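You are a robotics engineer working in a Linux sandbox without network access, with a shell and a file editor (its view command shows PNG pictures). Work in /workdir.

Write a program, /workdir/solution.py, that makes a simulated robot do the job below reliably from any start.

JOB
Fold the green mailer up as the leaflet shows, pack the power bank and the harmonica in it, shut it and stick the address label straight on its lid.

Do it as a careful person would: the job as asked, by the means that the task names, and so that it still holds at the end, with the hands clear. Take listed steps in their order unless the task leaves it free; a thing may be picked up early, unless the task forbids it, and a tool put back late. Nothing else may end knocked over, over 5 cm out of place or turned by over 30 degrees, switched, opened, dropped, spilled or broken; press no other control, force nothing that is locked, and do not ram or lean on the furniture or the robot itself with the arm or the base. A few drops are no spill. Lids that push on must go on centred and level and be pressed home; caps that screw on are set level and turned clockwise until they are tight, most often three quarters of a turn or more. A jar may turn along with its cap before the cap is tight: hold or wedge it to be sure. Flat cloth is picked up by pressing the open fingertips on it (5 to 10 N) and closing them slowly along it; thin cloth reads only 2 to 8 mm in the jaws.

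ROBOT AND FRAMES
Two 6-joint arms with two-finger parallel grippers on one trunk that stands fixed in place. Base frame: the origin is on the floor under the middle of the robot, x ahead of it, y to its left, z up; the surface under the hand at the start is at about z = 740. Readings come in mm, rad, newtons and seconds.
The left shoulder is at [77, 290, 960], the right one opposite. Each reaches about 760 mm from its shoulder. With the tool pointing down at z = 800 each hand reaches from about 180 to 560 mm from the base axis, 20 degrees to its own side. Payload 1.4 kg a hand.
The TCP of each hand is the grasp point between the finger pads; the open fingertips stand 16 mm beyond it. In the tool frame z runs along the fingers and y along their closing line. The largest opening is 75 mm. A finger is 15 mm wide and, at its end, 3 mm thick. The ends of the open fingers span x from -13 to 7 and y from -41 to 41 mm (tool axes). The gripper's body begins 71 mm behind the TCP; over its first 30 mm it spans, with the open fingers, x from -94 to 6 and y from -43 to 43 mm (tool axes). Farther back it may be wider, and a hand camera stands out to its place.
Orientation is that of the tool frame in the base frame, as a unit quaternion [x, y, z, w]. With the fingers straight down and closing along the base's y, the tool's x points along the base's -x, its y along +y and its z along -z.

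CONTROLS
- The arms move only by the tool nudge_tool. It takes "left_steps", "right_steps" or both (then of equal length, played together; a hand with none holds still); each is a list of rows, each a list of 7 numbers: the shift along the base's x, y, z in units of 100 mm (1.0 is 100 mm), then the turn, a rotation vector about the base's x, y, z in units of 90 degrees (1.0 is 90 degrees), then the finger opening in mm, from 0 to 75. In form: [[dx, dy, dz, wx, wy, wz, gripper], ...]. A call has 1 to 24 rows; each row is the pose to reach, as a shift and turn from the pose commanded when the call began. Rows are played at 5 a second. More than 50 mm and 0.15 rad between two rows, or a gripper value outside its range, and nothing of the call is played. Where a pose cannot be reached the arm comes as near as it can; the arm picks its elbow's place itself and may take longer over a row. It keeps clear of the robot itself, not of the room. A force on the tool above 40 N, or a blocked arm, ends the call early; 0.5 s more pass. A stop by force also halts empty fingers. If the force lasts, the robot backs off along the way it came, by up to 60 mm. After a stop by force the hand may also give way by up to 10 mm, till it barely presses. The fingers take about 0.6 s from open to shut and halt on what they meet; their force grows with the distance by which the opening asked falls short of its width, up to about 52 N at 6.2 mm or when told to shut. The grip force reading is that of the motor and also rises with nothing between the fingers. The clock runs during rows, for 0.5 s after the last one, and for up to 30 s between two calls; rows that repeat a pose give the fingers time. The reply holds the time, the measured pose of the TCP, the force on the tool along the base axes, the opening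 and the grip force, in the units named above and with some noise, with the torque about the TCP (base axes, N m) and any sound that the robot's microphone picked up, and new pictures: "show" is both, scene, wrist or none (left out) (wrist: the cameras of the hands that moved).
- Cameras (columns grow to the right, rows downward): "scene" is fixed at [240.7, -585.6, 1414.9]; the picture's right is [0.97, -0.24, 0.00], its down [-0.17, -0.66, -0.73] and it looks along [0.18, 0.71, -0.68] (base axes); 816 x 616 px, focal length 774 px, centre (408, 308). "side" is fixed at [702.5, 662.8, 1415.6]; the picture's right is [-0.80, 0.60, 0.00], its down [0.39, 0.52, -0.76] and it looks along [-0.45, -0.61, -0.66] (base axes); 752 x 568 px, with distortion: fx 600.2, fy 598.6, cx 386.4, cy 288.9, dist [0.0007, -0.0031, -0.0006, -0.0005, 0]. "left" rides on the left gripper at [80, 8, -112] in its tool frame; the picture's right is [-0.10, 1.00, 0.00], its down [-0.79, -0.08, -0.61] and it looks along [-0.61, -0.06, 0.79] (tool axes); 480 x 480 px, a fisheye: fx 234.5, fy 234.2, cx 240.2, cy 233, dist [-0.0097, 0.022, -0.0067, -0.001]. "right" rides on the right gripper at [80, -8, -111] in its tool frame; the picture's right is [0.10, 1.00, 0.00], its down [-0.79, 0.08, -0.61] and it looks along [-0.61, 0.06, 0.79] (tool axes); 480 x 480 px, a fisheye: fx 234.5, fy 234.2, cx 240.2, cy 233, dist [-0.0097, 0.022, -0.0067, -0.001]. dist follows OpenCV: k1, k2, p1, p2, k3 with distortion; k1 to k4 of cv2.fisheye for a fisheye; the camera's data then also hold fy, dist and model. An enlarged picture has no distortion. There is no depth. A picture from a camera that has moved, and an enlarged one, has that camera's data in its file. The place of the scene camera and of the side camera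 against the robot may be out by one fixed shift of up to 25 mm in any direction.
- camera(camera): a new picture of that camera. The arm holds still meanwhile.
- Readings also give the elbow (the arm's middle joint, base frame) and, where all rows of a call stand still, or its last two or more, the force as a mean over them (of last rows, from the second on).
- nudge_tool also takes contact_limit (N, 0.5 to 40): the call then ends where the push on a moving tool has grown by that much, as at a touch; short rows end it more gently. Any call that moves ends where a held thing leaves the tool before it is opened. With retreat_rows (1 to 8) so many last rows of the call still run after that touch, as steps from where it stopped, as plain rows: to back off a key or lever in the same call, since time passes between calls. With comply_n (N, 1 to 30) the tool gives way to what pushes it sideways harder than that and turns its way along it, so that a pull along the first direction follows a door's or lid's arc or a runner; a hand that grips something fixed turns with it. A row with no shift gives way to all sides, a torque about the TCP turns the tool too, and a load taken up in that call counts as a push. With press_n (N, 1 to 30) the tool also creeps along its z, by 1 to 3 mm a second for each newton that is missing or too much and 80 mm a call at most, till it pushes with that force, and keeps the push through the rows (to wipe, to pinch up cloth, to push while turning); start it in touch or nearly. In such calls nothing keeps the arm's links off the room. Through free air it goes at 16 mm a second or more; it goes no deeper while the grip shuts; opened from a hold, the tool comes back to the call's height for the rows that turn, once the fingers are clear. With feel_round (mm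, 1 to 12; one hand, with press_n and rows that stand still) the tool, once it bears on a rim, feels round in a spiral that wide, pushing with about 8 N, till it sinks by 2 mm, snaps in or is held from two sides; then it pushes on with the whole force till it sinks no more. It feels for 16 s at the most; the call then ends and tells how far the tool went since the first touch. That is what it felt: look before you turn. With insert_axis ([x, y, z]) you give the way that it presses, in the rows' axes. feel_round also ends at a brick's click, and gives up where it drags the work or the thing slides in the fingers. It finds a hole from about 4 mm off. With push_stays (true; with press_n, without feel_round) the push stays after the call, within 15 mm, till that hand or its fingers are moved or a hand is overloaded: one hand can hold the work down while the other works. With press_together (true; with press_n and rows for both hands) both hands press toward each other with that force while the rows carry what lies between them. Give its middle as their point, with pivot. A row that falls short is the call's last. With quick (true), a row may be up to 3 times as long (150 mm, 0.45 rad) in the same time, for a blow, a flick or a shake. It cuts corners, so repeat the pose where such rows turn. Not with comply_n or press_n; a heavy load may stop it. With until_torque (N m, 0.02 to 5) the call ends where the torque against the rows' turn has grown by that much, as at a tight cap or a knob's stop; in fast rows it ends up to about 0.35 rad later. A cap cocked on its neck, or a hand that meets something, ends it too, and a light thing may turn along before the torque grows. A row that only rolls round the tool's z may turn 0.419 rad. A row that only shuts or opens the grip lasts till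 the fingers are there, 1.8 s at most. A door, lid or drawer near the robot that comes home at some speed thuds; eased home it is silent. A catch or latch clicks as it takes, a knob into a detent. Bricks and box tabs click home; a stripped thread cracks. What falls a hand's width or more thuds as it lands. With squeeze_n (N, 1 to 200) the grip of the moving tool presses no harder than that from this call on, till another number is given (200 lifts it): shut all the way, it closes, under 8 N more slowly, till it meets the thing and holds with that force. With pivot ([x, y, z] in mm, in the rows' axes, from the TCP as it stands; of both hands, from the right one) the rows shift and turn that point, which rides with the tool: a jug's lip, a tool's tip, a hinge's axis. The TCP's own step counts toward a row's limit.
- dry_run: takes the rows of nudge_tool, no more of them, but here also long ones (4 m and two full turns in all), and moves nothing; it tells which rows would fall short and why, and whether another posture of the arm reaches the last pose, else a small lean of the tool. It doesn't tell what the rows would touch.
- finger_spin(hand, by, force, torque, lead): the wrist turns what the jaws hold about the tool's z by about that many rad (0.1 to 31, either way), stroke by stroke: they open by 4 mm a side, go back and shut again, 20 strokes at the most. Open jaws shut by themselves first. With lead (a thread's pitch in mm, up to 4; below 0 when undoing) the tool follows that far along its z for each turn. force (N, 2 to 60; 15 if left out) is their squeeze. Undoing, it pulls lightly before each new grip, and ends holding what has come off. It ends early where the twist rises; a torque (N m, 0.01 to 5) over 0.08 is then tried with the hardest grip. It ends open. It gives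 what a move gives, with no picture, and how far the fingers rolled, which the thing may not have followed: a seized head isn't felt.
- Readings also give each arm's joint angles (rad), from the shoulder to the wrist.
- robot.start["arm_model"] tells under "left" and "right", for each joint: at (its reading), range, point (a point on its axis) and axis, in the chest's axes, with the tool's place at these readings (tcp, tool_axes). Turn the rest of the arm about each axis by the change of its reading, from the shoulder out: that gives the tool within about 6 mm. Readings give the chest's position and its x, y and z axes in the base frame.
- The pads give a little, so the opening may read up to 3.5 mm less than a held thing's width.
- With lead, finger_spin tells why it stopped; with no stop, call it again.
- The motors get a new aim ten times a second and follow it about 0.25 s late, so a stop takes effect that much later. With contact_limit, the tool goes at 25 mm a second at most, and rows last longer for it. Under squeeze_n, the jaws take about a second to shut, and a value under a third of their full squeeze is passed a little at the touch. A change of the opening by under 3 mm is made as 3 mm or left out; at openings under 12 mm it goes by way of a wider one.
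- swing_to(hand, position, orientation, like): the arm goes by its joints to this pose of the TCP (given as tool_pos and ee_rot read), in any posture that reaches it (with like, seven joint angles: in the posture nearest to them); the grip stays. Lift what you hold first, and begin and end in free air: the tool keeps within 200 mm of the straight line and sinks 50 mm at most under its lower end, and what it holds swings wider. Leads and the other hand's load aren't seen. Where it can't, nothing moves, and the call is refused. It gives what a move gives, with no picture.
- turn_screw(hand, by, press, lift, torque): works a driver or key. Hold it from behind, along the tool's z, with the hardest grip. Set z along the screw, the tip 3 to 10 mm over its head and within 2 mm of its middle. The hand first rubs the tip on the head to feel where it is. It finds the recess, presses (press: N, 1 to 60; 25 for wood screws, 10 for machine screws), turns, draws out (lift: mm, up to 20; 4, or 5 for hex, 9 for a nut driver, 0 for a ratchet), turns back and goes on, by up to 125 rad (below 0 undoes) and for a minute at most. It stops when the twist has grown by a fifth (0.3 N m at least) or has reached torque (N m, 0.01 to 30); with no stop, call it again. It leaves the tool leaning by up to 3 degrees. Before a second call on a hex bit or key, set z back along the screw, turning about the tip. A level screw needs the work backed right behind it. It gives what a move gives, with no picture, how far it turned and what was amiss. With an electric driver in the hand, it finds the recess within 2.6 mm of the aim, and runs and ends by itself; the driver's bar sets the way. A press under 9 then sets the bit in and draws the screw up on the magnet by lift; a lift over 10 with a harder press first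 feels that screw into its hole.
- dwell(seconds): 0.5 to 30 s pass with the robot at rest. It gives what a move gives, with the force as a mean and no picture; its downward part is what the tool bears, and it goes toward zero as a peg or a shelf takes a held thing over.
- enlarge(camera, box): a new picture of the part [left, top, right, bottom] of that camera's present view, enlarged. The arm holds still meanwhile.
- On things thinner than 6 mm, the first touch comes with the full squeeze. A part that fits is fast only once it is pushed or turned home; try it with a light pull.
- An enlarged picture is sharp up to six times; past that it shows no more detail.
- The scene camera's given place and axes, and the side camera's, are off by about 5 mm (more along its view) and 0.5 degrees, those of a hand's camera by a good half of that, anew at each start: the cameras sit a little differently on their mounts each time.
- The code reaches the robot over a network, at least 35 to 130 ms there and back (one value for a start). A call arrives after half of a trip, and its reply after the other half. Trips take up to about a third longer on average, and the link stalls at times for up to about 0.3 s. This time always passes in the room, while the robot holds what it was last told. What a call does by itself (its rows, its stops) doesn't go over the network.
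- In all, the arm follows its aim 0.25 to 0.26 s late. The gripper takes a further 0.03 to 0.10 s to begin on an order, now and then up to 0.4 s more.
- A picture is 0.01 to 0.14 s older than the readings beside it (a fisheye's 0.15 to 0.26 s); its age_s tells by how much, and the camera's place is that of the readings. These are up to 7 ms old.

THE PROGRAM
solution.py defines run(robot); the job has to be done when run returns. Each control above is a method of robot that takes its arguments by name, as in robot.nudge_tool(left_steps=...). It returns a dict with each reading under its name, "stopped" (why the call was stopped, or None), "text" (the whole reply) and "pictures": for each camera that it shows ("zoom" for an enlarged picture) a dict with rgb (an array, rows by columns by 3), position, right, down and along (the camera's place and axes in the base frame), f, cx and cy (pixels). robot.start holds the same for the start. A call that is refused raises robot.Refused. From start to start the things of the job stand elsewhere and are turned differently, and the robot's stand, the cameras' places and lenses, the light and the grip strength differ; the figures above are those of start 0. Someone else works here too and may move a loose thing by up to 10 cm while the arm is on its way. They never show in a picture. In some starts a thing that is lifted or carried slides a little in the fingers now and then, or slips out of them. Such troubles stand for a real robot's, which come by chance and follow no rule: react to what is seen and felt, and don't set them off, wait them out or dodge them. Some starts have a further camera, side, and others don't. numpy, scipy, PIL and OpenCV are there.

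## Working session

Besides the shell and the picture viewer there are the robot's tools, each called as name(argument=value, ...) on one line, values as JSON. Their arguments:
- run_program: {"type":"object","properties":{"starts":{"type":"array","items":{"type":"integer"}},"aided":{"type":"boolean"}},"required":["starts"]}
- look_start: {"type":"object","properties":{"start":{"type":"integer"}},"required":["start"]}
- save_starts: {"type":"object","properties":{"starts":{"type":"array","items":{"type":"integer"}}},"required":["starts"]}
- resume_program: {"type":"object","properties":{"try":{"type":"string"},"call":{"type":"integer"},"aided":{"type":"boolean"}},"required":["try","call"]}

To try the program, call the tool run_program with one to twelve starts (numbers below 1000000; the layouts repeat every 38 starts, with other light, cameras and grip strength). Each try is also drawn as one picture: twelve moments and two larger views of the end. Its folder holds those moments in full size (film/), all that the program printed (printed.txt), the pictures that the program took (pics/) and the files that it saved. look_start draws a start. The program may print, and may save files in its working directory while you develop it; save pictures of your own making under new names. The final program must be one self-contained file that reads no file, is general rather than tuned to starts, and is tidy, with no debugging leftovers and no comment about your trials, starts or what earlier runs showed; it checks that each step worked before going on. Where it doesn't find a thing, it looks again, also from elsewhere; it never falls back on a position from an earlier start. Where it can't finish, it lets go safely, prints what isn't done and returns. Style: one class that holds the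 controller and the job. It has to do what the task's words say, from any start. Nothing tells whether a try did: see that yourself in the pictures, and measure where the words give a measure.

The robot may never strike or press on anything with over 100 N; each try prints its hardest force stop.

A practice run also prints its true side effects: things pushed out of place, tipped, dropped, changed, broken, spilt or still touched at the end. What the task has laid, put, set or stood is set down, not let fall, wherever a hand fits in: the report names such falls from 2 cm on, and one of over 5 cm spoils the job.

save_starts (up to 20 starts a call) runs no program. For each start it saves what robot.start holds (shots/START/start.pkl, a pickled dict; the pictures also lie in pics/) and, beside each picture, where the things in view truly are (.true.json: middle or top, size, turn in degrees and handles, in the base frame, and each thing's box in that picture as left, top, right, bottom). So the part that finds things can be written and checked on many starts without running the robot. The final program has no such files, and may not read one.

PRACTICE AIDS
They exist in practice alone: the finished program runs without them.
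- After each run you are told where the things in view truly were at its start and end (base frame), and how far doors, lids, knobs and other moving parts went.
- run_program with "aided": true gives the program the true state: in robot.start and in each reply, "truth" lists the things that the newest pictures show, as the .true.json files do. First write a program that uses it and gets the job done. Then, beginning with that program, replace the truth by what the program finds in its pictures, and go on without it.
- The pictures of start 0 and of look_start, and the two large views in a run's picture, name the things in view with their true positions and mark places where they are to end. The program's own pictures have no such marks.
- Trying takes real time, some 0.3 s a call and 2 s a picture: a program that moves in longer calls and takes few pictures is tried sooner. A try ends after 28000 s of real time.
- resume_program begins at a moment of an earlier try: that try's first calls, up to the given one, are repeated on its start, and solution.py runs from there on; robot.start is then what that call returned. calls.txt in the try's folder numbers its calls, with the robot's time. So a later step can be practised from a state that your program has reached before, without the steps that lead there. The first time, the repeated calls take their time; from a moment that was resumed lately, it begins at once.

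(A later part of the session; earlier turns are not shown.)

```bash
cd /workdir; cat dev/core.py
```

```text
"""Folds the green mailer, packs it, shuts it and labels it."""
import functools
import re

import cv2
import numpy as np
from scipy.ndimage import map_coordinates
from scipy.spatial.transform import Rotation

LOG = []
HANDS = ("left", "right")
DEG = np.pi / 180
UP = np.array([0.0, 0.0, 1.0])
TABLE = 740.0
CARD = 3.0
JOINTS = [0, 1, 3, 4, 5, 6]
TIP = np.array([1.0, 0.0, 16.0])

# An arm's errors: joint zeros, backlash, sag, shift and turn of its foot, shift and turn of its camera.
ARM_MEAN = np.r_[0, 0, 0.7, 0, 0, 0, 0.15, 0.1, 0.03, 0.15, 0.13, 0.18, 0.05, -0.27, 0.85, 0.35,
                 0, 0, -1.5, 0, -0.75, 0, np.zeros(6)]
ARM_SPREAD = np.r_[0.6, 1, 1, 3.5, 2, 2.5, [0.04] * 6, 0.04, 0.08, 0.25, 0.25,
                   14, 8, 5, 0.7, 0.6, 0.3, 3, 3, 3, 0.25, 0.25, 0.25]
FRICTION = np.array([0.33, 1.35, 0.9, 1.15, 1.05, 0.88]) * DEG
STIFFNESS = np.array([80.0, 80.0, 80.0, 10.0, 10.0, 10.0]) * 1000


def mirrored(points):
    return [(-x, y) for x, y in points[::-1]]


def blank_panels():
    """The flat blank: name -> (parent, point on the hinge, hinge axis, outline, numbers of the cut edges)."""
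    notch = [(5, -108.7), (8.7, -112.5), (10, -117.8), (99.9, -117.8), (99.9, -58.9)]
    tuck = [(88, 231.2), (88, 266), (84.3, 275.7), (78, 282.6), (67, 286.3)]
    panels = {
        "base": (None, (0, 0), (1, 0), [(103.3, -58.9), (103.3, 58.9), (-103.3, 58.9), (-103.3, -58.9)], []),
        "front": ("base", (0, -58.9), (-1, 0), mirrored(notch) + [(0, -107.5)] + notch, [1, 8]),
        "back": ("base", (0, 58.9), (1, 0), [(99.9, 58.9), (99.9, 116.7), (-99.9, 116.7), (-99.9, 58.9)], []),
        "lid": ("back", (0, 116.7), (1, 0), [(92.1, 116.7), (92.1, 231.2), (-92.1, 231.2), (-92.1, 116.7)], []),
        "tuck": ("lid", (0, 231.2), (1, 0), tuck + mirrored(tuck), range(9)),
    }
    ear = [(99.9, 62.7), (153, 62.7), (156.2, 66), (156.2, 99.7), (132, 113.6), (99.9, 116.1)]
    wing = [(92.1, 120), (101, 122.7), (112.6, 129.8), (123.2, 140), (133.4, 154.2), (142.1, 170.5),
            (142.1, 209.8), (92.1, 227.8)]
    sides = {
        "front ear": ("front", 99.9, [(x, -y) for x, y in ear[::-1]], range(5)),
        "back ear": ("back", 99.9, ear, range(5)),
        "outer": ("base", 103.3, [(103.3, -61), (161.2, -61), (161.2, 61), (103.3, 61)], [0, 2]),
        "top": ("outer", 161.2, [(161.2, -57.3), (168.1, -57), (168.1, 57), (161.2, 57.3)], []),
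        "inner": ("top", 168.1, [(168.1, -57), (226.1, -53.7), (226.1, 53.7), (168.1, 57)], range(3)),
        "wing": ("lid", 92.1, wing, range(7)),
    }
    for side, sign in (("right", 1), ("left", -1)):
        for name, (parent, x, outline, cut) in sides.items():
            parent = f"{side} {parent}" if parent in sides else parent
            if sign < 0:
                outline, cut = mirrored(outline), [len(outline) - 2 - k for k in cut]
            panels[f"{side} {name}"] = (parent, (sign * x, 0), (0, -sign), outline, cut)
    return {name: (parent, np.array([*point, 0.0]), np.array([*axis, 0.0]), np.array(outline, float), list(cut))
            for name, (parent, point, axis, outline, cut) in panels.items()}


PANELS = blank_panels()
NAMES = list(PANELS)
ARM_AT = {"left": slice(0, 28), "right": slice(28, 56)}
BOX_AT = slice(56, 59)
FOLD_AT = {name: 58 + k for k, name in enumerate(NAMES) if k}
STATES = 58 + len(NAMES)


class Unfinished(Exception):
    """A step that could not be done."""


def unit(v):
    v = np.asarray(v, float)
    return v / np.maximum(np.linalg.norm(v, axis=-1, keepdims=True), 1e-12)


def skew(v):
    return np.array([[0, -v[2], v[1]], [v[2], 0, -v[0]], [-v[1], v[0], 0]])


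def turn(vector):
    angle = np.sqrt(np.dot(vector, vector))
    if angle < 1e-12:
        return np.eye(3)
    k = skew(np.asarray(vector) / angle)
    return np.eye(3) + np.sin(angle) * k + (1 - np.cos(angle)) * k @ k


def turn_of(matrix):
    return cv2.Rodrigues(np.ascontiguousarray(matrix))[0].ravel()


def frame(position=(0, 0, 0), axes=np.eye(3)):
    t = np.eye(4)
    t[:3, :3], t[:3, 3] = axes, position
    return t


def hinge(point, vector):
    r = turn(vector)
    return frame(point - r @ point, r)


def inverse(t):
    return frame(-t[:3, :3].T @ t[:3, 3], t[:3, :3].T)


def apply(t, points):
    return np.asarray(points, float) @ t[:3, :3].T + t[:3, 3]


def blend(a, b, share):
    """The pose that lies the given share of the way from a to b."""
    return frame(a[:3, 3] + share * (b[:3, 3] - a[:3, 3]), turn(share * turn_of(b[:3, :3] @ a[:3, :3].T)) @ a[:3, :3])


def hold_at(point, heading, lean_x=0.0, lean_y=0.0):
    """A fingertip pose: the camera side faces the heading, and the wrist leans toward +x and +y (degrees)."""
    c, s = np.cos(heading * DEG), np.sin(heading * DEG)
    down = np.array([[c, s, 0], [s, -c, 0], [0, 0, -1.0]])
    return frame(point, turn(np.array([-lean_y, lean_x, 0]) * DEG) @ down)


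def project(lens, local):
    """Pixels (centres at whole numbers) of points given in the camera's axes."""
    x, y, z = local[..., 0], local[..., 1], local[..., 2]
    if lens.get("model") == "fisheye":
        radius = np.hypot(x, y) + 1e-9
        angle = np.arctan2(radius, z)
        scale = angle * np.polyval([*lens["dist"][::-1], 1], angle ** 2) / radius
    else:
        scale = 1 / np.maximum(z, 1e-3)
    return np.stack([lens["cx"] + lens["f"] * scale * x, lens["cy"] + lens.get("fy", lens["f"]) * scale * y], -1) - 0.5


def sample(image, pixels):
    return map_coordinates(image, [pixels[..., 1], pixels[..., 0]], order=1, mode="constant", cval=np.nan)


def inside(outline, points):
    a, b = outline, np.roll(outline, -1, 0)
    x, y = points[..., 0, None], points[..., 1, None]
    rise = np.where(b[:, 1] == a[:, 1], 1e-9, b[:, 1] - a[:, 1])
    crossed = ((a[:, 1] > y) != (b[:, 1] > y)) & (x < a[:, 0] + (y - a[:, 1]) * (b[:, 0] - a[:, 0]) / rise)
    return crossed.sum(-1) % 2 == 1


@functools.lru_cache(maxsize=None)
def hand_balls(opening):
    """Balls (x, y, z, radius) that cover a gripper, its wrist and its camera, in the fingertips' frame."""
    balls = []
    for depth in (2, 7, 13, 20, 28, 36, 45, 54, 62):
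        back = np.interp(depth, [0, 7, 29, 50, 63, 70], [-6, -12, -32, -52, -72, -95])
        half = np.interp(depth, [0, 6, 26, 70], [2.5, 3, 7, 27]) / 2
        for x in np.linspace(back + half, 6 - half, int((6 - back) / max(2 * half, 8)) + 2):
            balls += [(x, side * (opening / 2 + half), -depth, half) for side in (-1, 1)]
    wide = max(46, opening / 2 + 27) - 10
    balls += [(x, y, -depth, 10) for x in np.linspace(-85, -4, 6) for y in np.linspace(-wide, wide, 7) for depth in (81, 95)]
    balls += [(-45, 0, -depth, 31) for depth in (125, 150, 175)]
    balls += [(x, 0, -136, 8) for x in range(-5, 75, 13)] + [(85, 0, -136, 23)]
    return np.array(balls)


def block_gaps(block, balls):
    """How far each ball is from a block (pose, half sizes), and the direction away from it."""
    pose, half = block
    local = apply(inverse(pose), balls[:, :3])
    over = abs(local) - half
    outside = np.maximum(over, 0) + 1e-6 * (over == over.max(1, keepdims=True))
    gaps = np.linalg.norm(outside, axis=1) + np.minimum(over.max(1), 0) - balls[:, 3]
    return gaps, unit(outside * np.sign(local)) @ pose[:3, :3].T


def panel_gaps(frames, name, balls):
    """How far each ball is from a panel."""
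    local, a = apply(inverse(frames[name]), balls[:, :3]), PANELS[name][3]
    side = np.roll(a, -1, 0) - a
    offset = local[:, None, :2] - a
    share = np.clip((offset * side).sum(2) / (side ** 2).sum(1), 0, 1)
    beside = np.linalg.norm(offset - share[..., None] * side, axis=2).min(1) * ~inside(a, local[:, :2])
    return np.hypot(beside, np.maximum(abs(local[:, 2]) - CARD / 2, 0)) - balls[:, 3]


class MailerJob:
    """The controller of both arms, the estimate of arms and mailer, and the steps of the job."""

    def __init__(self, robot):
        self.robot = robot
        self.reply = robot.start
        self.model, self.joints, self.command, self.aim, self.way = {}, {}, {}, {}, {}
        self.lag, self.lag_spread, self.grip, self.goal, self.mount = {}, {}, {}, {}, {}
        self.obstacles = {}
        chest = np.array(robot.start["chest position"])
        for hand in HANDS:
            m = robot.start["arm_model"][hand]
            axes = Rotation.from_matrix(np.array(m["tool_axes"]).T).as_matrix()
            self.model[hand] = dict(at=np.array(m["at"])[JOINTS], range=np.array(m["range"])[JOINTS],
                                    point=np.array(m["point"])[JOINTS] + chest, axis=unit(m["axis"])[JOINTS],
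                                    tool=frame(np.array(m["tcp"]) + chest, axes))
            self.way[hand] = np.zeros(6)
            self.lag[hand] = np.stack([np.zeros(6), FRICTION], 1)
            self.lag_spread[hand] = np.array([np.diag([0.3 * f, 0.3 * f]) ** 2 for f in FRICTION])
            self.grip[hand] = robot.start[f"{hand}_opening"]
        self.state = np.r_[ARM_MEAN, ARM_MEAN, np.zeros(STATES - 56)]
        self.spread = np.diag(np.r_[ARM_SPREAD, ARM_SPREAD, 30, 30, 8, np.full(STATES - 59, 0.05)] ** 2)
        self.note(robot.start)
        for hand in HANDS:
            self.command[hand], self.aim[hand] = self.read_tool(hand), self.joints[hand]
            self.goal[hand] = self.tip(hand)

    # ---- the arms

    def chain(self, hand, q):
        """The tool's pose at these joint angles, and each joint's point and axis."""
        m, t = self.model[hand], np.eye(4)
        points, axes = np.empty((6, 3)), np.empty((6, 3))
        for j in range(6):
            points[j], axes[j] = apply(t, m["point"][j]), t[:3, :3] @ m["axis"][j]
            t = t @ hinge(m["point"][j], m["axis"][j] * (q[j] - m["at"][j]))
        return t @ m["tool"], points, axes

    def solve(self, hand, tip, seed, limits):
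        """Joint angles within limits for a fingertip pose, its place before its lean, and how far they miss it."""
        q = np.clip(seed, *limits.T)
        weight = np.array([1, 1, 1, 35, 35, 35.0])
        for _ in range(50):
            t, points, axes = self.chain(hand, q)
            place = apply(t, TIP)
            error = np.r_[tip[:3, 3] - place, turn_of(tip[:3, :3] @ t[:3, :3].T)] * weight
            jacobian = np.vstack([np.cross(axes, place - points).T, axes.T]) * weight[:, None]
            for _ in range(2):
                step = np.linalg.solve(jacobian.T @ jacobian + 9 * np.eye(6), jacobian.T @ error)
                stuck = ((q <= limits[:, 0]) & (step < 0)) | ((q >= limits[:, 1]) & (step > 0))
                if not stuck.any():
                    break
                jacobian[:, stuck] = 0
            if abs(step).max() < 1e-4:
                break
            q = np.clip(q + step * min(1, 0.3 / abs(step).max()), *limits.T)
        return q, np.linalg.norm(error)

    def weight_torques(self, hand, q):
        tool, points, axes = self.chain(hand, q)
        places = np.array([(points[1] + points[2]) / 2, (points[2] + points[3]) / 2, points[4],
                           apply(tool, [-44, 0, -120])])
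        weights = np.outer([1.2, 1.0, 0.7, 0.7], -9.81 * UP)
        return np.array([np.cross(places[j:] - points[j + 1], weights[j:]).sum(0) @ axes[j + 1]
                         for j in range(4)]) / 1000

    def joint_errors(self, hand, q, way, state):
        c = state[ARM_AT[hand]]
        return (c[:6] - c[6:12] * way + np.r_[0, c[12:16] * self.weight_torques(hand, q), 0]) * DEG

    def foot(self, hand, state):
        c = state[ARM_AT[hand]]
        return frame(c[16:19]) @ hinge(self.model[hand]["point"][0], c[19:22] * DEG)

    def correction(self, hand, q, way, state):
        """What takes a pose as read to where it truly is."""
        true = self.chain(hand, q + self.joint_errors(hand, q, way, state))[0]
        return self.foot(hand, state) @ true @ inverse(self.chain(hand, q)[0])

    def read_tool(self, hand):
        return frame(self.reply[f"{hand}_tool_pos"], Rotation.from_quat(self.reply[f"{hand}_ee_rot"]).as_matrix())

    def tip(self, hand):
        """The true pose of the fingertips' end."""
        fix = self.correction(hand, self.joints[hand], self.way[hand], self.state)
        return fix @ self.read_tool(hand) @ frame(TIP)

    def motors_for(self, hand, tip, seed):
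        """The joint readings at which the fingertips truly have this pose, and by how much they miss it."""
        errors = self.joint_errors(hand, seed, 0, self.state)
        limits = self.model[hand]["range"] + errors[:, None] + [0.05, -0.05]
        q, miss = self.solve(hand, inverse(self.foot(hand, self.state)) @ tip, seed + errors, limits)
        return q - self.joint_errors(hand, q - errors, 0, self.state), miss

    def arm_balls(self, hand, q, opening):
        """Balls that cover the hand and the forearm at these joint readings."""
        tool, points, _ = self.chain(hand, q + self.joint_errors(hand, q, 0, self.state))
        foot, balls = self.foot(hand, self.state), hand_balls(round(opening)).copy()
        balls[:, :3] = apply(foot @ tool @ frame(TIP), balls[:, :3])
        links = [points[4] + s * (points[3] - points[4]) for s in (0, 0.5)]
        links += [points[3] + s * (points[2] - points[3]) for s in np.linspace(0, 1, 7)]
        return np.vstack([balls, np.c_[apply(foot, links), np.full(len(links), 45.0)]])

    def blocks(self, hand):
        """What a hand has to keep clear of, each with its margin: the robot's own platform and the things seen."""
        return [(self.foot(hand, self.state) @ frame([-40, 0, 700]), np.array([214, 900, 206.0])), *self.obstacles.values()]

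    def leaned_clear(self, hand, pose, opening):
        """The pose, leaned about the fingertips as far as it takes to clear the blocks."""
        shape = hand_balls(round(opening))
        shape, blocks = shape[shape[:, 2] < -40], self.blocks(hand)
        for _ in range(16):
            balls = np.c_[apply(pose, shape[:, :3]), shape[:, 3]]
            gaps, away = min((block_gaps(block, balls) for block in blocks), key=lambda result: result[0].min())
            k = gaps.argmin()
            if gaps[k] > -0.5:
                return pose
            lever = np.cross(balls[k, :3] - pose[:3, 3], away[k])
            pose = frame(pose[:3, 3], turn(unit(lever) * min(-gaps[k] / np.linalg.norm(lever), 1.5 * DEG)) @ pose[:3, :3])
        if gaps[k] < -6:
            raise Unfinished(f"the {hand} hand has no room at {np.round(pose[:3, 3])}")
        return pose

    def note(self, reply):
        if "left_tool_pos" in reply:
            self.reply = reply
            for line in reply.get("text", "").split("\n"):
                if re.search("sound|click|thud|crack", line):
                    print("SOUND", reply["t"], line[:90])
            for hand in HANDS:
                self.joints[hand] = np.array(reply[f"{hand}_joint angles"])[JOINTS]
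        return reply

    def learn_lag(self, hand):
        """Updates how far each joint rests behind its aim, from a move through free air."""
< truncated lines 323-325 >
...] + np.diag([0.08, 0.04]) ** 2 * FRICTION[j] ** 2
            gain = spread @ row / (row @ spread @ row + (0.15 * FRICTION[j]) ** 2)
            surprise = self.aim[hand][j] - self.joints[hand][j] - row @ self.lag[hand][j]
            self.lag[hand][j] += gain * np.clip(surprise, -FRICTION[j], FRICTION[j])
            self.lag_spread[hand][j] = spread - np.outer(gain, row @ spread)

    def aims(self, hand, track):
        """The motors' aims and ways along a track of (fingertip pose, opening, push), with friction made up for."""
        q, way, result = self.joints[hand], self.way[hand], []
        limits = self.model[hand]["range"]
        for pose, opening, push in track:
            new, miss = self.motors_for(hand, self.leaned_clear(hand, pose, opening), q)
            if miss > 10:
                raise Unfinished(f"the {hand} hand cannot reach {np.round(pose[:3, 3])}")
            way = np.clip(way + (new - q) / (0.1 * DEG), -1, 1)
            q = new
            aim = q + self.lag[hand][:, 0] + (self.lag[hand][:, 1] + self.state[ARM_AT[hand]][6:12] * DEG) * way
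            if push is not None:
                tool, points, axes = self.chain(hand, q)
                aim = aim + np.cross(axes, apply(tool, TIP) - points) @ push / STIFFNESS
            result.append((np.clip(aim, limits[:, 0] + 0.01, limits[:, 1] - 0.01), way, opening))
        return result

    def play(self, tracks, free=True, rest=1, **options):
        """Plays tracks of equal length for one or both hands."""
        hands = list(tracks)
        planned = {hand: self.aims(hand, tracks[hand]) for hand in hands}
        rows = self.spaced([dict(zip(hands, row)) for row in zip(*planned.values())])
        rows += rows[-1:] * rest
        for first in range(0, len(rows), 24):
            if not self.send(rows[first:first + 24], options):
                return False
        for hand in hands:
            self.goal[hand] = tracks[hand][-1][0]
            if free:
                self.learn_lag(hand)
        return True

    def spaced(self, rows):
        """The rows, with more put in wherever a step would be too long."""
        result, last = [], dict(self.aim)
        for row in rows:
            parts = 1
            for hand in row:
                a, b = self.chain(hand, last[hand])[0], self.chain(hand, row[hand][0])[0]
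                parts = max(parts, np.linalg.norm(b[:3, 3] - a[:3, 3]) / 42,
                            np.linalg.norm(turn_of(b[:3, :3] @ a[:3, :3].T)) / 0.13)
            for share in np.linspace(0, 1, int(np.ceil(parts)) + 1)[1:]:
                result.append({hand: (last[hand] + share * (row[hand][0] - last[hand]), *row[hand][1:]) for hand in row})
            last = {hand: row[hand][0] for hand in row}
        return result

    def send(self, rows, options):
        steps = {}
        for hand in rows[0]:
            start, steps[f"{hand}_steps"] = self.command[hand], []
            for row in rows:
                pose = self.chain(hand, row[hand][0])[0]
                step = np.r_[(pose[:3, 3] - start[:3, 3]) / 100, turn_of(pose[:3, :3] @ start[:3, :3].T) / (np.pi / 2)]
                steps[f"{hand}_steps"].append([*map(float, step), float(row[hand][2])])
        reply = self.note(self.robot.nudge_tool(**steps, **options))
        for hand in rows[0]:
            self.aim[hand], self.way[hand], self.grip[hand] = rows[-1][hand]
            self.command[hand] = self.chain(hand, self.aim[hand])[0]
        LOG.append({h: (self.aim[h].copy(), self.joints[h].copy(), reply[h + "_contact_force"], reply[h + "_ft_torque"]) for h in HANDS})
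        short = [hand for hand in HANDS if reply["stopped"] or f"{hand} hand out of reach" in reply["text"]]
        if short:
            print("NOTE", reply["t"], [line[:130] for line in reply["text"].split("\n") if "row" in line], LOG[-2:][0]["right"][2], reply["right_contact_force"])
        slipped = "left the tool" in (reply["stopped"] or "")
        if slipped:
            short = list(rows[0])
        for hand in short:
            self.command[hand], self.aim[hand] = self.read_tool(hand), self.joints[hand]
            self.goal[hand] = self.tip(hand)
        if slipped:
            done = int(re.search(r"row (\d+)", reply["stopped"])[1])
            return self.send(self.spaced(rows[min(done, len(rows) - 1):])[:24], options)
        if reply["stopped"]:
            raise Unfinished("a hand met something")
        return not short

    def track(self, hand, poses, step, opening=None, push=None):
        """Even steps from the hand's last goal through the given poses."""
        opening = self.grip[hand] if opening is None else opening
        result, last = [], self.goal[hand]
        for pose in poses:
            count = max(np.linalg.norm(pose[:3, 3] - last[:3, 3]) / step,
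                        np.linalg.norm(turn_of(pose[:3, :3] @ last[:3, :3].T)) / min(0.12, step / 100), 1)
            result += [(blend(last, pose, s), opening, push) for s in np.linspace(0, 1, int(np.ceil(count)) + 1)[1:]]
            last = pose
        return result

    def move(self, hand, *poses, step=25.0, opening=None, push=None, free=True, rest=1, **options):
        return self.play({hand: self.track(hand, poses, step, opening, push)}, free and push is None, rest, **options)

    def settle(self, hand, within=1.0):
        """Corrects what is left of the way to the goal."""
        for _ in range(3):
            if np.linalg.norm(self.tip(hand)[:3, 3] - self.goal[hand][:3, 3]) < within:
                break
            self.move(hand, self.goal[hand])

    def swing(self, hand, tip):
        """Goes to a pose in free air by the joints, which also makes the commanded pose known."""
        q, _ = self.motors_for(hand, tip, self.joints[hand])
        pose = self.chain(hand, q)[0]
        before = self.joints[hand]
        self.note(self.robot.swing_to(hand=hand, position=pose[:3, 3].tolist(), like=np.insert(q, 2, 0).tolist(),
                                      orientation=Rotation.from_matrix(pose[:3, :3]).as_quat().tolist()))
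        self.command[hand], self.aim[hand], self.goal[hand] = pose, q, tip
        self.way[hand] = np.clip((self.joints[hand] - before) / (0.1 * DEG), -1, 1)

    # ---- pictures

    def view_of(self, hand, picture):
        rgb = picture["rgb"].astype(np.float32)
        axes = Rotation.from_matrix(np.stack([picture["right"], picture["down"], picture["along"]], 1)).as_matrix()
        soft = cv2.GaussianBlur(rgb, (0, 0), 0.7)
        red, green, blue = cv2.split(soft)
        return dict(hand=hand, lens={k: v for k, v in picture.items() if k != "rgb"}, rgb=rgb,
                    read=frame(picture["position"], axes), joints=self.joints[hand], way=self.way[hand],
                    green=green - red, light=soft.mean(2),
                    card=((green - red > 0.2 * (green + red + 10)) & (green > 0.95 * blue)).astype(np.float32))

    def look(self, hand):
        return self.view_of(hand, self.robot.camera(camera=hand)["pictures"][hand])

    def camera_pose(self, view, state):
        c = state[ARM_AT[view["hand"]]]
        fix = self.correction(view["hand"], view["joints"], view["way"], state)
        return fix @ view["read"] @ frame(c[22:25], turn(c[25:] * DEG))

    def camera_slopes(self, view, state):
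        """How the camera shifts and turns (world axes) with each of its arm's errors."""
        hand, camera = view["hand"], self.camera_pose(view, state)
        _, points, axes = self.chain(hand, view["joints"] + self.joint_errors(hand, view["joints"], view["way"], state))
        place = camera[:3, 3]
        joints = np.vstack([np.cross(axes, place - apply(self.foot(hand, state), points)).T, axes.T]) * DEG
        foot = np.block([[np.eye(3), -skew(place - points[0]) * DEG], [np.zeros((3, 3)), np.eye(3) * DEG]])
        mount = np.kron(np.diag([1, DEG]), camera[:3, :3])
        return np.hstack([joints, -joints * view["way"], joints[:, 1:5] * self.weight_torques(hand, view["joints"]),
                          foot, mount])

    # ---- the mailer's model

    def box(self, state=None):
        """The mailer's frame: under the middle of its base, x to its right side, y toward its lid."""
        x, y, yaw = (self.state if state is None else state)[BOX_AT]
        return frame([x, y, TABLE], turn(yaw * DEG * UP))

    def fold(self, name):
        return self.state[FOLD_AT[name]]

    def panel_frames(self, state):
        frames = {"base": self.box(state) @ frame(UP * CARD / 2)}
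        for name, (parent, point, axis, _, _) in PANELS.items():
            if parent:
                frames[name] = frames[parent] @ hinge(point, axis * state[FOLD_AT[name]] * DEG)
        return frames

    def edge_points(self, frames, eye):
        """Points on the rims of the faces that the eye sees: place, outward direction, edge direction, panel."""
        result = []
        for k, (name, (_, _, _, outline, cut)) in enumerate(PANELS.items()):
            t = frames[name]
            face = np.sign(apply(inverse(t), eye)[2]) * CARD / 2
            for e in cut:
                a, b = outline[e], outline[e + 1]
                length = np.linalg.norm(b - a)
                if length < 8:
                    continue
                count, along = max(1, int((length - 4) / 5)), (b - a) / length
                for s in 2 + (length - 4) * (np.arange(count) + 0.5) / count:
                    result.append(np.r_[apply(t, [*(a + s * along), face]), t[:3, :2] @ [along[1], -along[0]],
                                        t[:3, :2] @ along, k])
        result = np.array(result)
        return result[:, :3], result[:, 3:6], result[:, 6:9], result[:, 9].astype(int)

    def hidden(self, frames, eye, points, owners):
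        result = np.zeros(len(points), bool)
        for k, name in enumerate(NAMES):
            back = inverse(frames[name])
            a, b = apply(back, eye), apply(back, points)
            share = a[2] / np.where(a[2] == b[:, 2], 1e-9, a[2] - b[:, 2])
            near = (share > 0) & (share < 1) & (owners != k)
            result[near] |= inside(PANELS[name][3], (a + share[near, None] * (b[near] - a))[:, :2])
        return result

    def find_edges(self, view, camera, frames, reach):
        """Seeks the mailer's edges within reach (pixels) of where they are expected."""
        eye, back = camera[:3, 3], inverse(camera)
        points, outward, along, owners = self.edge_points(frames, eye)
        pixel = project(view["lens"], apply(back, points))
        tangent = unit(project(view["lens"], apply(back, points + along)) - pixel)
        normal = np.stack([tangent[:, 1], -tangent[:, 0]], 1)
        normal *= np.sign(((project(view["lens"], apply(back, points + outward)) - pixel) * normal).sum(1))[:, None]
        offsets = np.arange(-reach - 1, reach + 1.01, 0.5)
        profile = sample(view["green"], pixel[:, None] + offsets[:, None] * normal[:, None])
        drop = np.nan_to_num(profile[:, :-2] - profile[:, 2:])
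        best = np.argmax(drop[:, 1:-1] * (1 - 0.3 * abs(offsets[2:-2]) / reach), 1) + 1
        a, b, c = (drop[np.arange(len(points)), best + k] for k in (-1, 0, 1))
        offset = offsets[best + 1] + 0.5 * np.clip(0.5 * (a - c) / np.minimum(a - 2 * b + c, -1e-6), -1, 1) - 0.2
        found = pixel + offset[:, None] * normal
        good = (b > 7) & (b >= np.maximum(a, c)) & (sample(view["card"], found - 2.5 * normal) > 0.5)
        good &= sample(view["light"], found + 3 * normal) > 45
        good &= ~self.hidden(frames, eye, points, owners)
        good &= ~self.hidden(frames, eye, points + 3 * outward, owners) & ~self.covered(frames, points + 3 * outward, owners)
        return points[good], owners[good], found[good], normal[good]

    def covered(self, frames, points, owners):
        result = np.zeros(len(points), bool)
        for k, name in enumerate(NAMES):
            local = apply(inverse(frames[name]), points)
            result |= (owners != k) & (abs(local[:, 2]) < 3) & inside(PANELS[name][3], local[:, :2])
        return result

    def point_slopes(self, frames, points, owners):
        """How points of the panels move with the mailer's place and folds."""
        slopes = np.zeros((len(points), 3, STATES))
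        slopes[:, 0, 56] = slopes[:, 1, 57] = 1
        slopes[:, :, 58] = np.cross(UP, points - frames["base"][:3, 3]) * DEG
        for k in np.unique(owners):
            name, mine = NAMES[k], owners == k
            while name != "base":
                parent, point, axis, _, _ = PANELS[name]
                t = frames[name]
                slopes[mine, :, FOLD_AT[name]] = np.cross(t[:3, :3] @ axis, points[mine] - apply(t, point)) * DEG
                name = parent
        return slopes

    def absorb(self, view, reaches=(8, 5, 3, 2.5, 2.5)):
        """Fits the estimate of the arm and the mailer to a picture. Returns the number of edge points that fit."""
        prior = np.r_[self.state, np.zeros(6)]
        information = np.zeros((STATES + 6, STATES + 6))
        information[:STATES, :STATES] = np.linalg.inv(self.spread)
        information[STATES:, STATES:] = np.diag(1 / np.array([0.5, 0.5, 0.5, 0.1 * DEG, 0.1 * DEG, 0.1 * DEG]) ** 2)
        x = prior.copy()

        def camera_at(x):
            camera = self.camera_pose(view, x)
            return frame(camera[:3, 3] + x[-6:-3], turn(x[-3:]) @ camera[:3, :3])

        for reach in reaches:
            frames = self.panel_frames(x)
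            points, owners, found, normal = self.find_edges(view, camera_at(x), frames, reach)
            if len(points) < 8:
                return 0
            flat = np.array([apply(inverse(frames[NAMES[k]]), p) for p, k in zip(points, owners)])
            for _ in range(3):
                frames, camera = self.panel_frames(x), camera_at(x)
                stack = np.array([frames[name] for name in NAMES])[owners]
                points = np.einsum("nij,nj->ni", stack[:, :3, :3], flat) + stack[:, :3, 3]
                misses = [((project(view["lens"], apply(inverse(camera), points + d)) - found) * normal).sum(1)
                          for d in np.vstack([np.zeros(3), np.eye(3) * 0.1])]
                miss, pull = misses[0], (np.array(misses[1:]) - misses[0]).T / 0.1
                by_camera = -np.hstack([pull, np.cross(points - camera[:3, 3], pull)])
                slopes = np.hstack([np.einsum("ni,nis->ns", pull, self.point_slopes(frames, points, owners)), by_camera])
                slopes[:, ARM_AT[view["hand"]]] = by_camera @ self.camera_slopes(view, x)
                weight = 1 / (1 + (miss / max(0.5, reach / 5)) ** 2) / max(0.7, reach / 5) ** 2
                total = information + (slopes.T * weight) @ slopes
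                x -= np.linalg.solve(total, (slopes.T * weight) @ miss + information @ (x - prior))
        self.state, self.spread = x[:STATES], np.linalg.inv(total)[:STATES, :STATES]
        view["camera"], view["edges"] = camera_at(x), (found, miss, owners)
        return int((abs(miss) < 1).sum())
```

```bash
cd /workdir; sed -n 1,290p dev/job.py
```

```text
from core import *
import core
from devtools import checkpoint

SIDE = {"left": -1, "right": 1}
OTHER = {"left": "right", "right": "left"}
CREASE = 1.2


def rest_after(most):
    """The angle to which a crease springs back from the furthest that it has been folded."""
    return max(0.0, 0.6 * (most - 13))


def between(angle, table):
    """Interpolates the rows (angle, values...) of a table."""
    table = np.array(table, float)
    return np.array([np.interp(angle, table[:, 0], column) for column in table[:, 1:].T])


class Job(MailerJob):

    def prepare(self):
        self.most = dict.fromkeys(NAMES, 0.0)
        self.load = dict.fromkeys(HANDS, 0.0)
        self.busy = ()

    # ---- touching the mailer

    def at(self, hand, point, heading, lean_x=0.0, lean_y=0.0):
        """A fingertip pose given in the mailer's frame as for the right hand, and mirrored for the left."""
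        side = SIDE[hand]
        return self.box() @ hold_at(np.multiply(point, [side, 1, 1]), heading if side > 0 else -180 - heading,
                                    side * lean_x, lean_y)

    def toward(self, hand, vector):
        return self.box()[:3, :3] @ np.multiply(vector, [SIDE[hand], 1, 1])

    def local(self, hand, point=None):
        point = self.tip(hand)[:3, 3] if point is None else point
        return apply(inverse(self.box()), point) * [SIDE[hand], 1, 1]

    def folded(self, angles):
        state = self.state.copy()
        for name, angle in angles.items():
            state[FOLD_AT[name]] = angle
        return self.panel_frames(state)

    def creased(self, name, angle):
        self.most[name] = max(self.most[name], angle)
        self.state[FOLD_AT[name]] = rest_after(self.most[name])

    def ready(self, hand):
        """Takes the hand up and out to its side of the mailer."""
        self.move(hand, self.at(hand, (235, -40, 140), -80, 15, -15), opening=0, step=35)

    def press(self, hand, pose, force):
        """Sets the shut fingers down at a pose and bears on it."""
        self.move(hand, frame(UP * 8) @ pose, opening=0, step=15)
        self.settle(hand, 1.5)
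        self.play({hand: self.track(hand, [pose], 3, push=-2 * UP) + [(pose, 0, -f * UP) for f in (4, force / 2, force)]}, False)
        self.load[hand] = force

    def ease(self, hand, *poses, step=12):
        """Takes the push off the hand where it is, then goes on through the poses."""
        here = self.goal[hand] = self.tip(hand)
        rows = [(here, self.grip[hand], -self.load[hand] * share * UP) for share in (0.5, 0.15, 0)]
        self.load[hand] = 0
        self.play({hand: rows + self.track(hand, poses, step)}, False)

    def hold(self, hand, point, attitude, force=18, over=75):
        pose = self.at(hand, (*point, CARD), *attitude)
        self.move(hand, frame(UP * over) @ pose, opening=0)
        self.press(hand, pose, force)

    def let_go(self, hand, over=75):
        self.ease(hand, frame(UP * 15) @ self.tip(hand), frame(UP * over) @ self.goal[hand])
        self.ready(hand)

    def lift(self, hand, edge, y, radius, attitude, angle, radial=6.0):
        """Raises a flap that lies on the table by the friction of the fingertips on its outer edge."""
        def pose(x, z, t=0):
            return self.at(hand, (x, y, z), *between(t, attitude))

        edge += 2.5
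        self.move(hand, pose(edge + 6, 50), opening=0)
        self.move(hand, pose(edge + 6, 10), step=15)
        self.settle(hand, 1.5)
        self.move(hand, pose(edge + 6, 0), step=3, push=-4 * UP, rest=0)
        self.play({hand: [(pose(edge + 4 * (1 - k), 0), 0, self.toward(hand, [-radial * k, 0, -5]))
                          for k in (0.15, 0.3, 0.5, 0.75, 1)]}, False)
        pivot = self.local(hand) - [radius, 0, 0]
        self.trace("loaded", hand, self.local(hand))
        reached, along = 0.0, 1.5
        for _ in range(25):
            rows = []
            for t in np.minimum(reached + np.array([2, 4, 7, 10]), angle + 3):
                c, s = np.cos(t * DEG), np.sin(t * DEG)
                rows.append((pose(pivot[0] + radius * c, pivot[2] + radius * s, t), 0,
                             self.toward(hand, [-radial * c - along * s, 0, along * c - radial * s])))
            self.play({hand: rows}, False, rest=0)
            arm = self.local(hand) - pivot
            before, reached = reached, np.arctan2(arm[2], arm[0]) / DEG
            self.trace("", hand, arm, reached, along)
            if np.hypot(arm[0], arm[2]) < radius - 10 or reached > angle - 3:
                break
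            along += 0.7 * np.clip((7 - (reached - before)) / 5, -1, 1)
        x, _, z = self.local(hand)
        self.ease(hand, pose(x + 14, z + 3, reached), pose(x + 30, z + 15, reached), step=7)
        return reached

    def finger_pose(self, hand, point, attitude, opening, roll=0.0):
        """The hand's pose that puts the end of its lower finger's pad at a point."""
        pose = self.at(hand, point, *attitude)
        pose[:3, :3] = turn(self.box()[:3, 0] * roll * DEG) @ pose[:3, :3]
        return pose @ frame([0, opening / 2 * np.sign(pose[2, 1]), 0])

    def finger(self, hand):
        """Where the end of the lower finger's pad is."""
        tip = self.tip(hand)
        return self.local(hand, apply(tip, [0, -self.grip[hand] / 2 * np.sign(tip[2, 1]), 0]))

    def drive(self, hand, row, values, push, most, chunk=4):
        """Follows rows (pose, opening, way, side push), pushing along the way as hard as it takes to keep up."""
        parts = np.array_split(values, max(1, len(values) // chunk))
        for k, part in enumerate(parts + [values[-1:]] * 4):
            rows = [row(value) for value in part]
            self.play({hand: [(pose, opening, way * push + side) for pose, opening, way, side in rows]}, False, rest=0)
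            behind = (rows[-1][0][:3, 3] - self.tip(hand)[:3, 3]) @ rows[-1][2]
            self.trace("", hand, part[-1], behind, push)
            if k >= len(parts) - 1 and (behind < 2 or push >= most):
                break
            push = np.clip(push + 0.18 * behind, 0, most)
        return push, behind

    def release(self, hand, row, values, push):
        """Goes back along such rows, easing the push off."""
        shares = np.clip(np.linspace(0.8, -0.3, len(values)), 0, 1)
        self.play({hand: [(pose, opening, (way * push + side) * share)
                          for (pose, opening, way, side), share in zip(map(row, values), shares)]}, False, rest=0)

    def sweep(self, hand, name, on, path, last, push, most, clear, enter=None, leave=None, wait=0):
        """Folds a crease to an angle by pushing on the outside of a panel, and lets it spring back."""
        _, point, axis, _, _ = PANELS[name]

        def row(angle, beside=None, back=0.0):
            frames = self.folded({name: angle})
            x, y, off, *attitude = between(angle, path)
            place = apply(frames[on], [(beside or x) * SIDE[hand], y, -off])
            way = np.cross(frames[name][:3, :3] @ axis, place - apply(frames[name], point))
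            pose = self.at(hand, self.local(hand, place), *attitude) @ frame([0, 0, -back])
            pose[2, 3] = max(pose[2, 3], TABLE + 5)
            return pose, 0, unit(way), 0

        first = self.fold(name) - clear
        self.move(hand, frame(UP * 70) @ row(first, enter, 10)[0], opening=0)
        self.move(hand, row(first, enter)[0], row(first)[0], step=10, free=False, rest=0)
        push, behind = self.drive(hand, row, np.linspace(first, last, int((last - first) / 4))[1:], push, most)
        if wait:
            self.robot.dwell(seconds=wait)
        self.trace("swept", hand, push, behind)
        self.creased(name, last - 3)
        first = self.fold(name) - clear
        self.release(hand, row, np.linspace(last, first, 12), push)
        self.move(hand, row(first, leave)[0], row(first, leave, 60)[0], step=15, free=False)

    def trace(self, *what):
        pass

    # ---- the steps

    def start_back(self, hand):
        """Bends a back ear up a little, slides a finger under it, and raises the back wall."""
        opening, attitude = 42, (-90, 62, 0)
        self.hold(OTHER[hand], (15, 2), (-15, 16, -12), 21)
        angle = self.lift(hand, 156.2, 89, 56, [(0, -90, -3, -10), (60, -90, 10, -10)], 41)
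        self.creased(f"{hand} back ear", angle)

        def pose(x, z=0.0, angle=0.0):
            c, s = np.cos(angle * DEG), np.sin(angle * DEG)
            return self.finger_pose(hand, (x, 58.9 + 47 * c, 2.5 + z + 47 * s), attitude, opening, min(angle + 3, 32))

        def row(angle):
            way = self.toward(hand, [0, -np.sin(angle * DEG), np.cos(angle * DEG)])
            return pose(93, 0, angle), opening, way, self.toward(hand, [-2, 0, 0])

        self.move(hand, pose(190, 60), opening=opening)
        self.move(hand, pose(168, 9), step=15)
        self.settle(hand, 1.5)
        self.move(hand, pose(168, -1), step=3, push=-4 * UP)
        self.trace("down", hand, self.finger(hand))
        rows = [(pose(x, -1), opening, self.toward(hand, [np.interp(x, [100, 125], [-6, -1]), 0, np.interp(x, [105, 135], [-2, -4])]))
                for x in range(162, 100, -6)]
        rows += [(pose(x, 0, angle), opening, self.toward(hand, [angle / 4 - 6, 0, angle / 2.5]))
                 for x, angle in ((99, 2), (96, 4), (93, 7), (93, 10), (93, 14))]
        self.play({hand: rows}, False)
        self.trace("wedged", hand, self.finger(hand))
        push, behind = self.drive(hand, row, np.arange(16, 41, 4), 7, 11, chunk=3)
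        self.trace("lifted", hand, self.finger(hand))
        self.creased("back", 36)
        self.release(hand, row, np.arange(32, 3, -7), push)
        self.move(hand, pose(175, 2), pose(190, 40), step=15, free=False)

    def sweep_back(self, hand, angle, wait=0):
        path = [(0, 122, 190, 5, -90, 54, -14), (60, 120, 190, 5, -90, 50, -10), (97, 116, 190, 5, -90, 45, -4),
                (128, 70, 114, 5, -90, 40, -3), (170, 65, 106, 5, -90, 30, 0)]
        self.sweep(hand, "back", "lid", path, angle, 1.5, 12, 14, 156, 156, wait)
        self.ready(hand)
        self.let_go(OTHER[hand], 85)

    def start_front(self, hand, place):
        """Rocks the mailer onto its lid, takes the raised front wall, carries it to a place and turns it up."""
        other, tilt = OTHER[hand], self.fold("back")

        def on_lid(angle):
            return self.riding("back", self.at(other, (50, 150, CARD), -60, 15, -25), {"back": 0}, {"back": angle})[:3, 3]

        def pose(angle, raised=0.0):
            c, s = np.cos(angle * DEG), np.sin(angle * DEG)
            return self.at(hand, (66, -58.9 - 32 * c, raised + 1.5 + 32 * s), 0, 0, angle - 90)

        axes = self.at(other, (0, 0, 0), -15, 20, -8)[:3, :3]
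        self.move(other, frame(on_lid(tilt + 10) + 30 * UP, axes), opening=0)
        self.move(other, *[frame(on_lid(angle), axes) for angle in np.linspace(tilt + 10, 12, 4)], step=10, free=False, rest=0)
        self.press(other, frame(on_lid(0), axes), 8)
        self.trace("tipped", other)
        tilt -= 3
        pinch = self.at(hand, (66, 58.9 - 150 * np.cos(tilt * DEG), 1.5 + 150 * np.sin(tilt * DEG)), 0, 0, -32)
        self.take(hand, pinch, 48)
        self.ease(other, frame(UP * 60) @ self.tip(other))
        self.ready(other)
        self.move(hand, pose(68, 50), pose(80, 22), step=8, free=False, rest=0)
        self.state[BOX_AT] = place
        self.move(hand, pose(85, 12), pose(95), pose(105), pose(115), step=8, push=-4 * UP)
        self.trace("turned", hand, self.finger(hand))
        self.creased("front", 110)
        self.move(hand, *[pose(angle) for angle in range(105, 59, -15)], step=10, free=False)
        self.drop(hand)

    def crease_front(self, hand):
        other = OTHER[hand]

        def row(angle):
            c, s = np.cos(angle * DEG), np.sin(angle * DEG)
            attitude = between(angle, [(45, 0, 8, -40), (90, 0, 20, -32), (150, 0, 24, -22)])
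            pose = self.at(hand, (62, -58.9 - 49 * c - 4 * s, 1.5 + 49 * s - 4 * c), *attitude)
            return pose, 0, self.toward(hand, [0, s, c]), 0

        self.hold(other, (45, 32), (-25, 28, -10), 20, over=80)
        self.trace("held", other)
        first = self.fold("front") - 22
        self.move(hand, frame(self.toward(hand, [0, -18, 50])) @ row(first)[0], opening=0)
        self.move(hand, frame(self.toward(hand, [0, -18, 0])) @ row(first)[0], row(first)[0], step=10)
        push, behind = self.drive(hand, row, np.linspace(first + 4, 159, 28), 0.5, 11)
        self.robot.dwell(seconds=5)
        self.trace("swept", hand, self.finger(hand))
        self.creased("front", 160)
        self.release(hand, row, np.arange(150, 65, -8), push)
        self.move(hand, frame(UP * 60) @ self.goal[hand], step=15)
        self.ready(hand)
        self.let_go(other, 80)

    def crease_back(self, hand):
        self.hold(OTHER[hand], (195, 0), (-90, 20, -10), 20)
        self.sweep_back(hand, 162, 5)

    def crease_ears(self, hand):
        back = [(-20, 140, 75, 9, -90, 46, 2), (10, 140, 75, 8, -95, 44, 5), (40, 140, 75, 7, -95, 48, 0), (70, 140, 75, 5, -105, 48, -16),
                (100, 140, 75, 5, -118, 46, -28), (125, 140, 74, 5, -130, 36, -38), (150, 140, 73, 5, -138, 28, -42), (168, 140, 73, 5, -130, 18, -48)]
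        front = [(-20, 140, -75, 12, -138, -8, -28), (10, 140, -75, 8, -140, -2, -32), (40, 140, -75, 5, -135, 12, -32), (70, 140, -75, 5, -135, 26, -30),
                 (100, 140, -75, 5, -135, 36, -22), (125, 140, -74, 5, -138, 36, -10), (150, 140, -73, 5, -148, 36, 2), (168, 140, -73, 5, -152, 30, 12)]
        self.sweep(hand, f"{hand} back ear", f"{hand} back ear", back, 165, 0.5, 2.5, 14, 175)
        self.trace("back ear", hand)
        self.move(hand, self.at(hand, (170, -70, 100), -125, 15, -25))
        self.sweep(hand, f"{hand} front ear", f"{hand} front ear", front, 165, 0.5, 2.5, 16)
        self.trace("front ear", hand)
        self.ready(hand)

    def riding(self, name, pose, nominal, actual):
        """Carries a pose along with a panel from one set of fold angles to another."""
        return self.folded(actual)[name] @ inverse(self.folded(nominal)[name]) @ pose

    def front_grip(self, hand, angle=90.0):
        return self.riding("front", self.at(hand, (60, -58.9, 36), 0, 23, 0), {"front": 90}, {"front": angle})

    def take(self, hand, pose, opening=36):
        """Takes a panel between the fingers, and tells whether they hold it."""
        self.move(hand, frame(UP * 30) @ pose @ frame([0, 0, -45]), opening=opening)
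        self.move(hand, pose @ frame([0, 0, -40]), step=15)
        self.settle(hand, 2)
```

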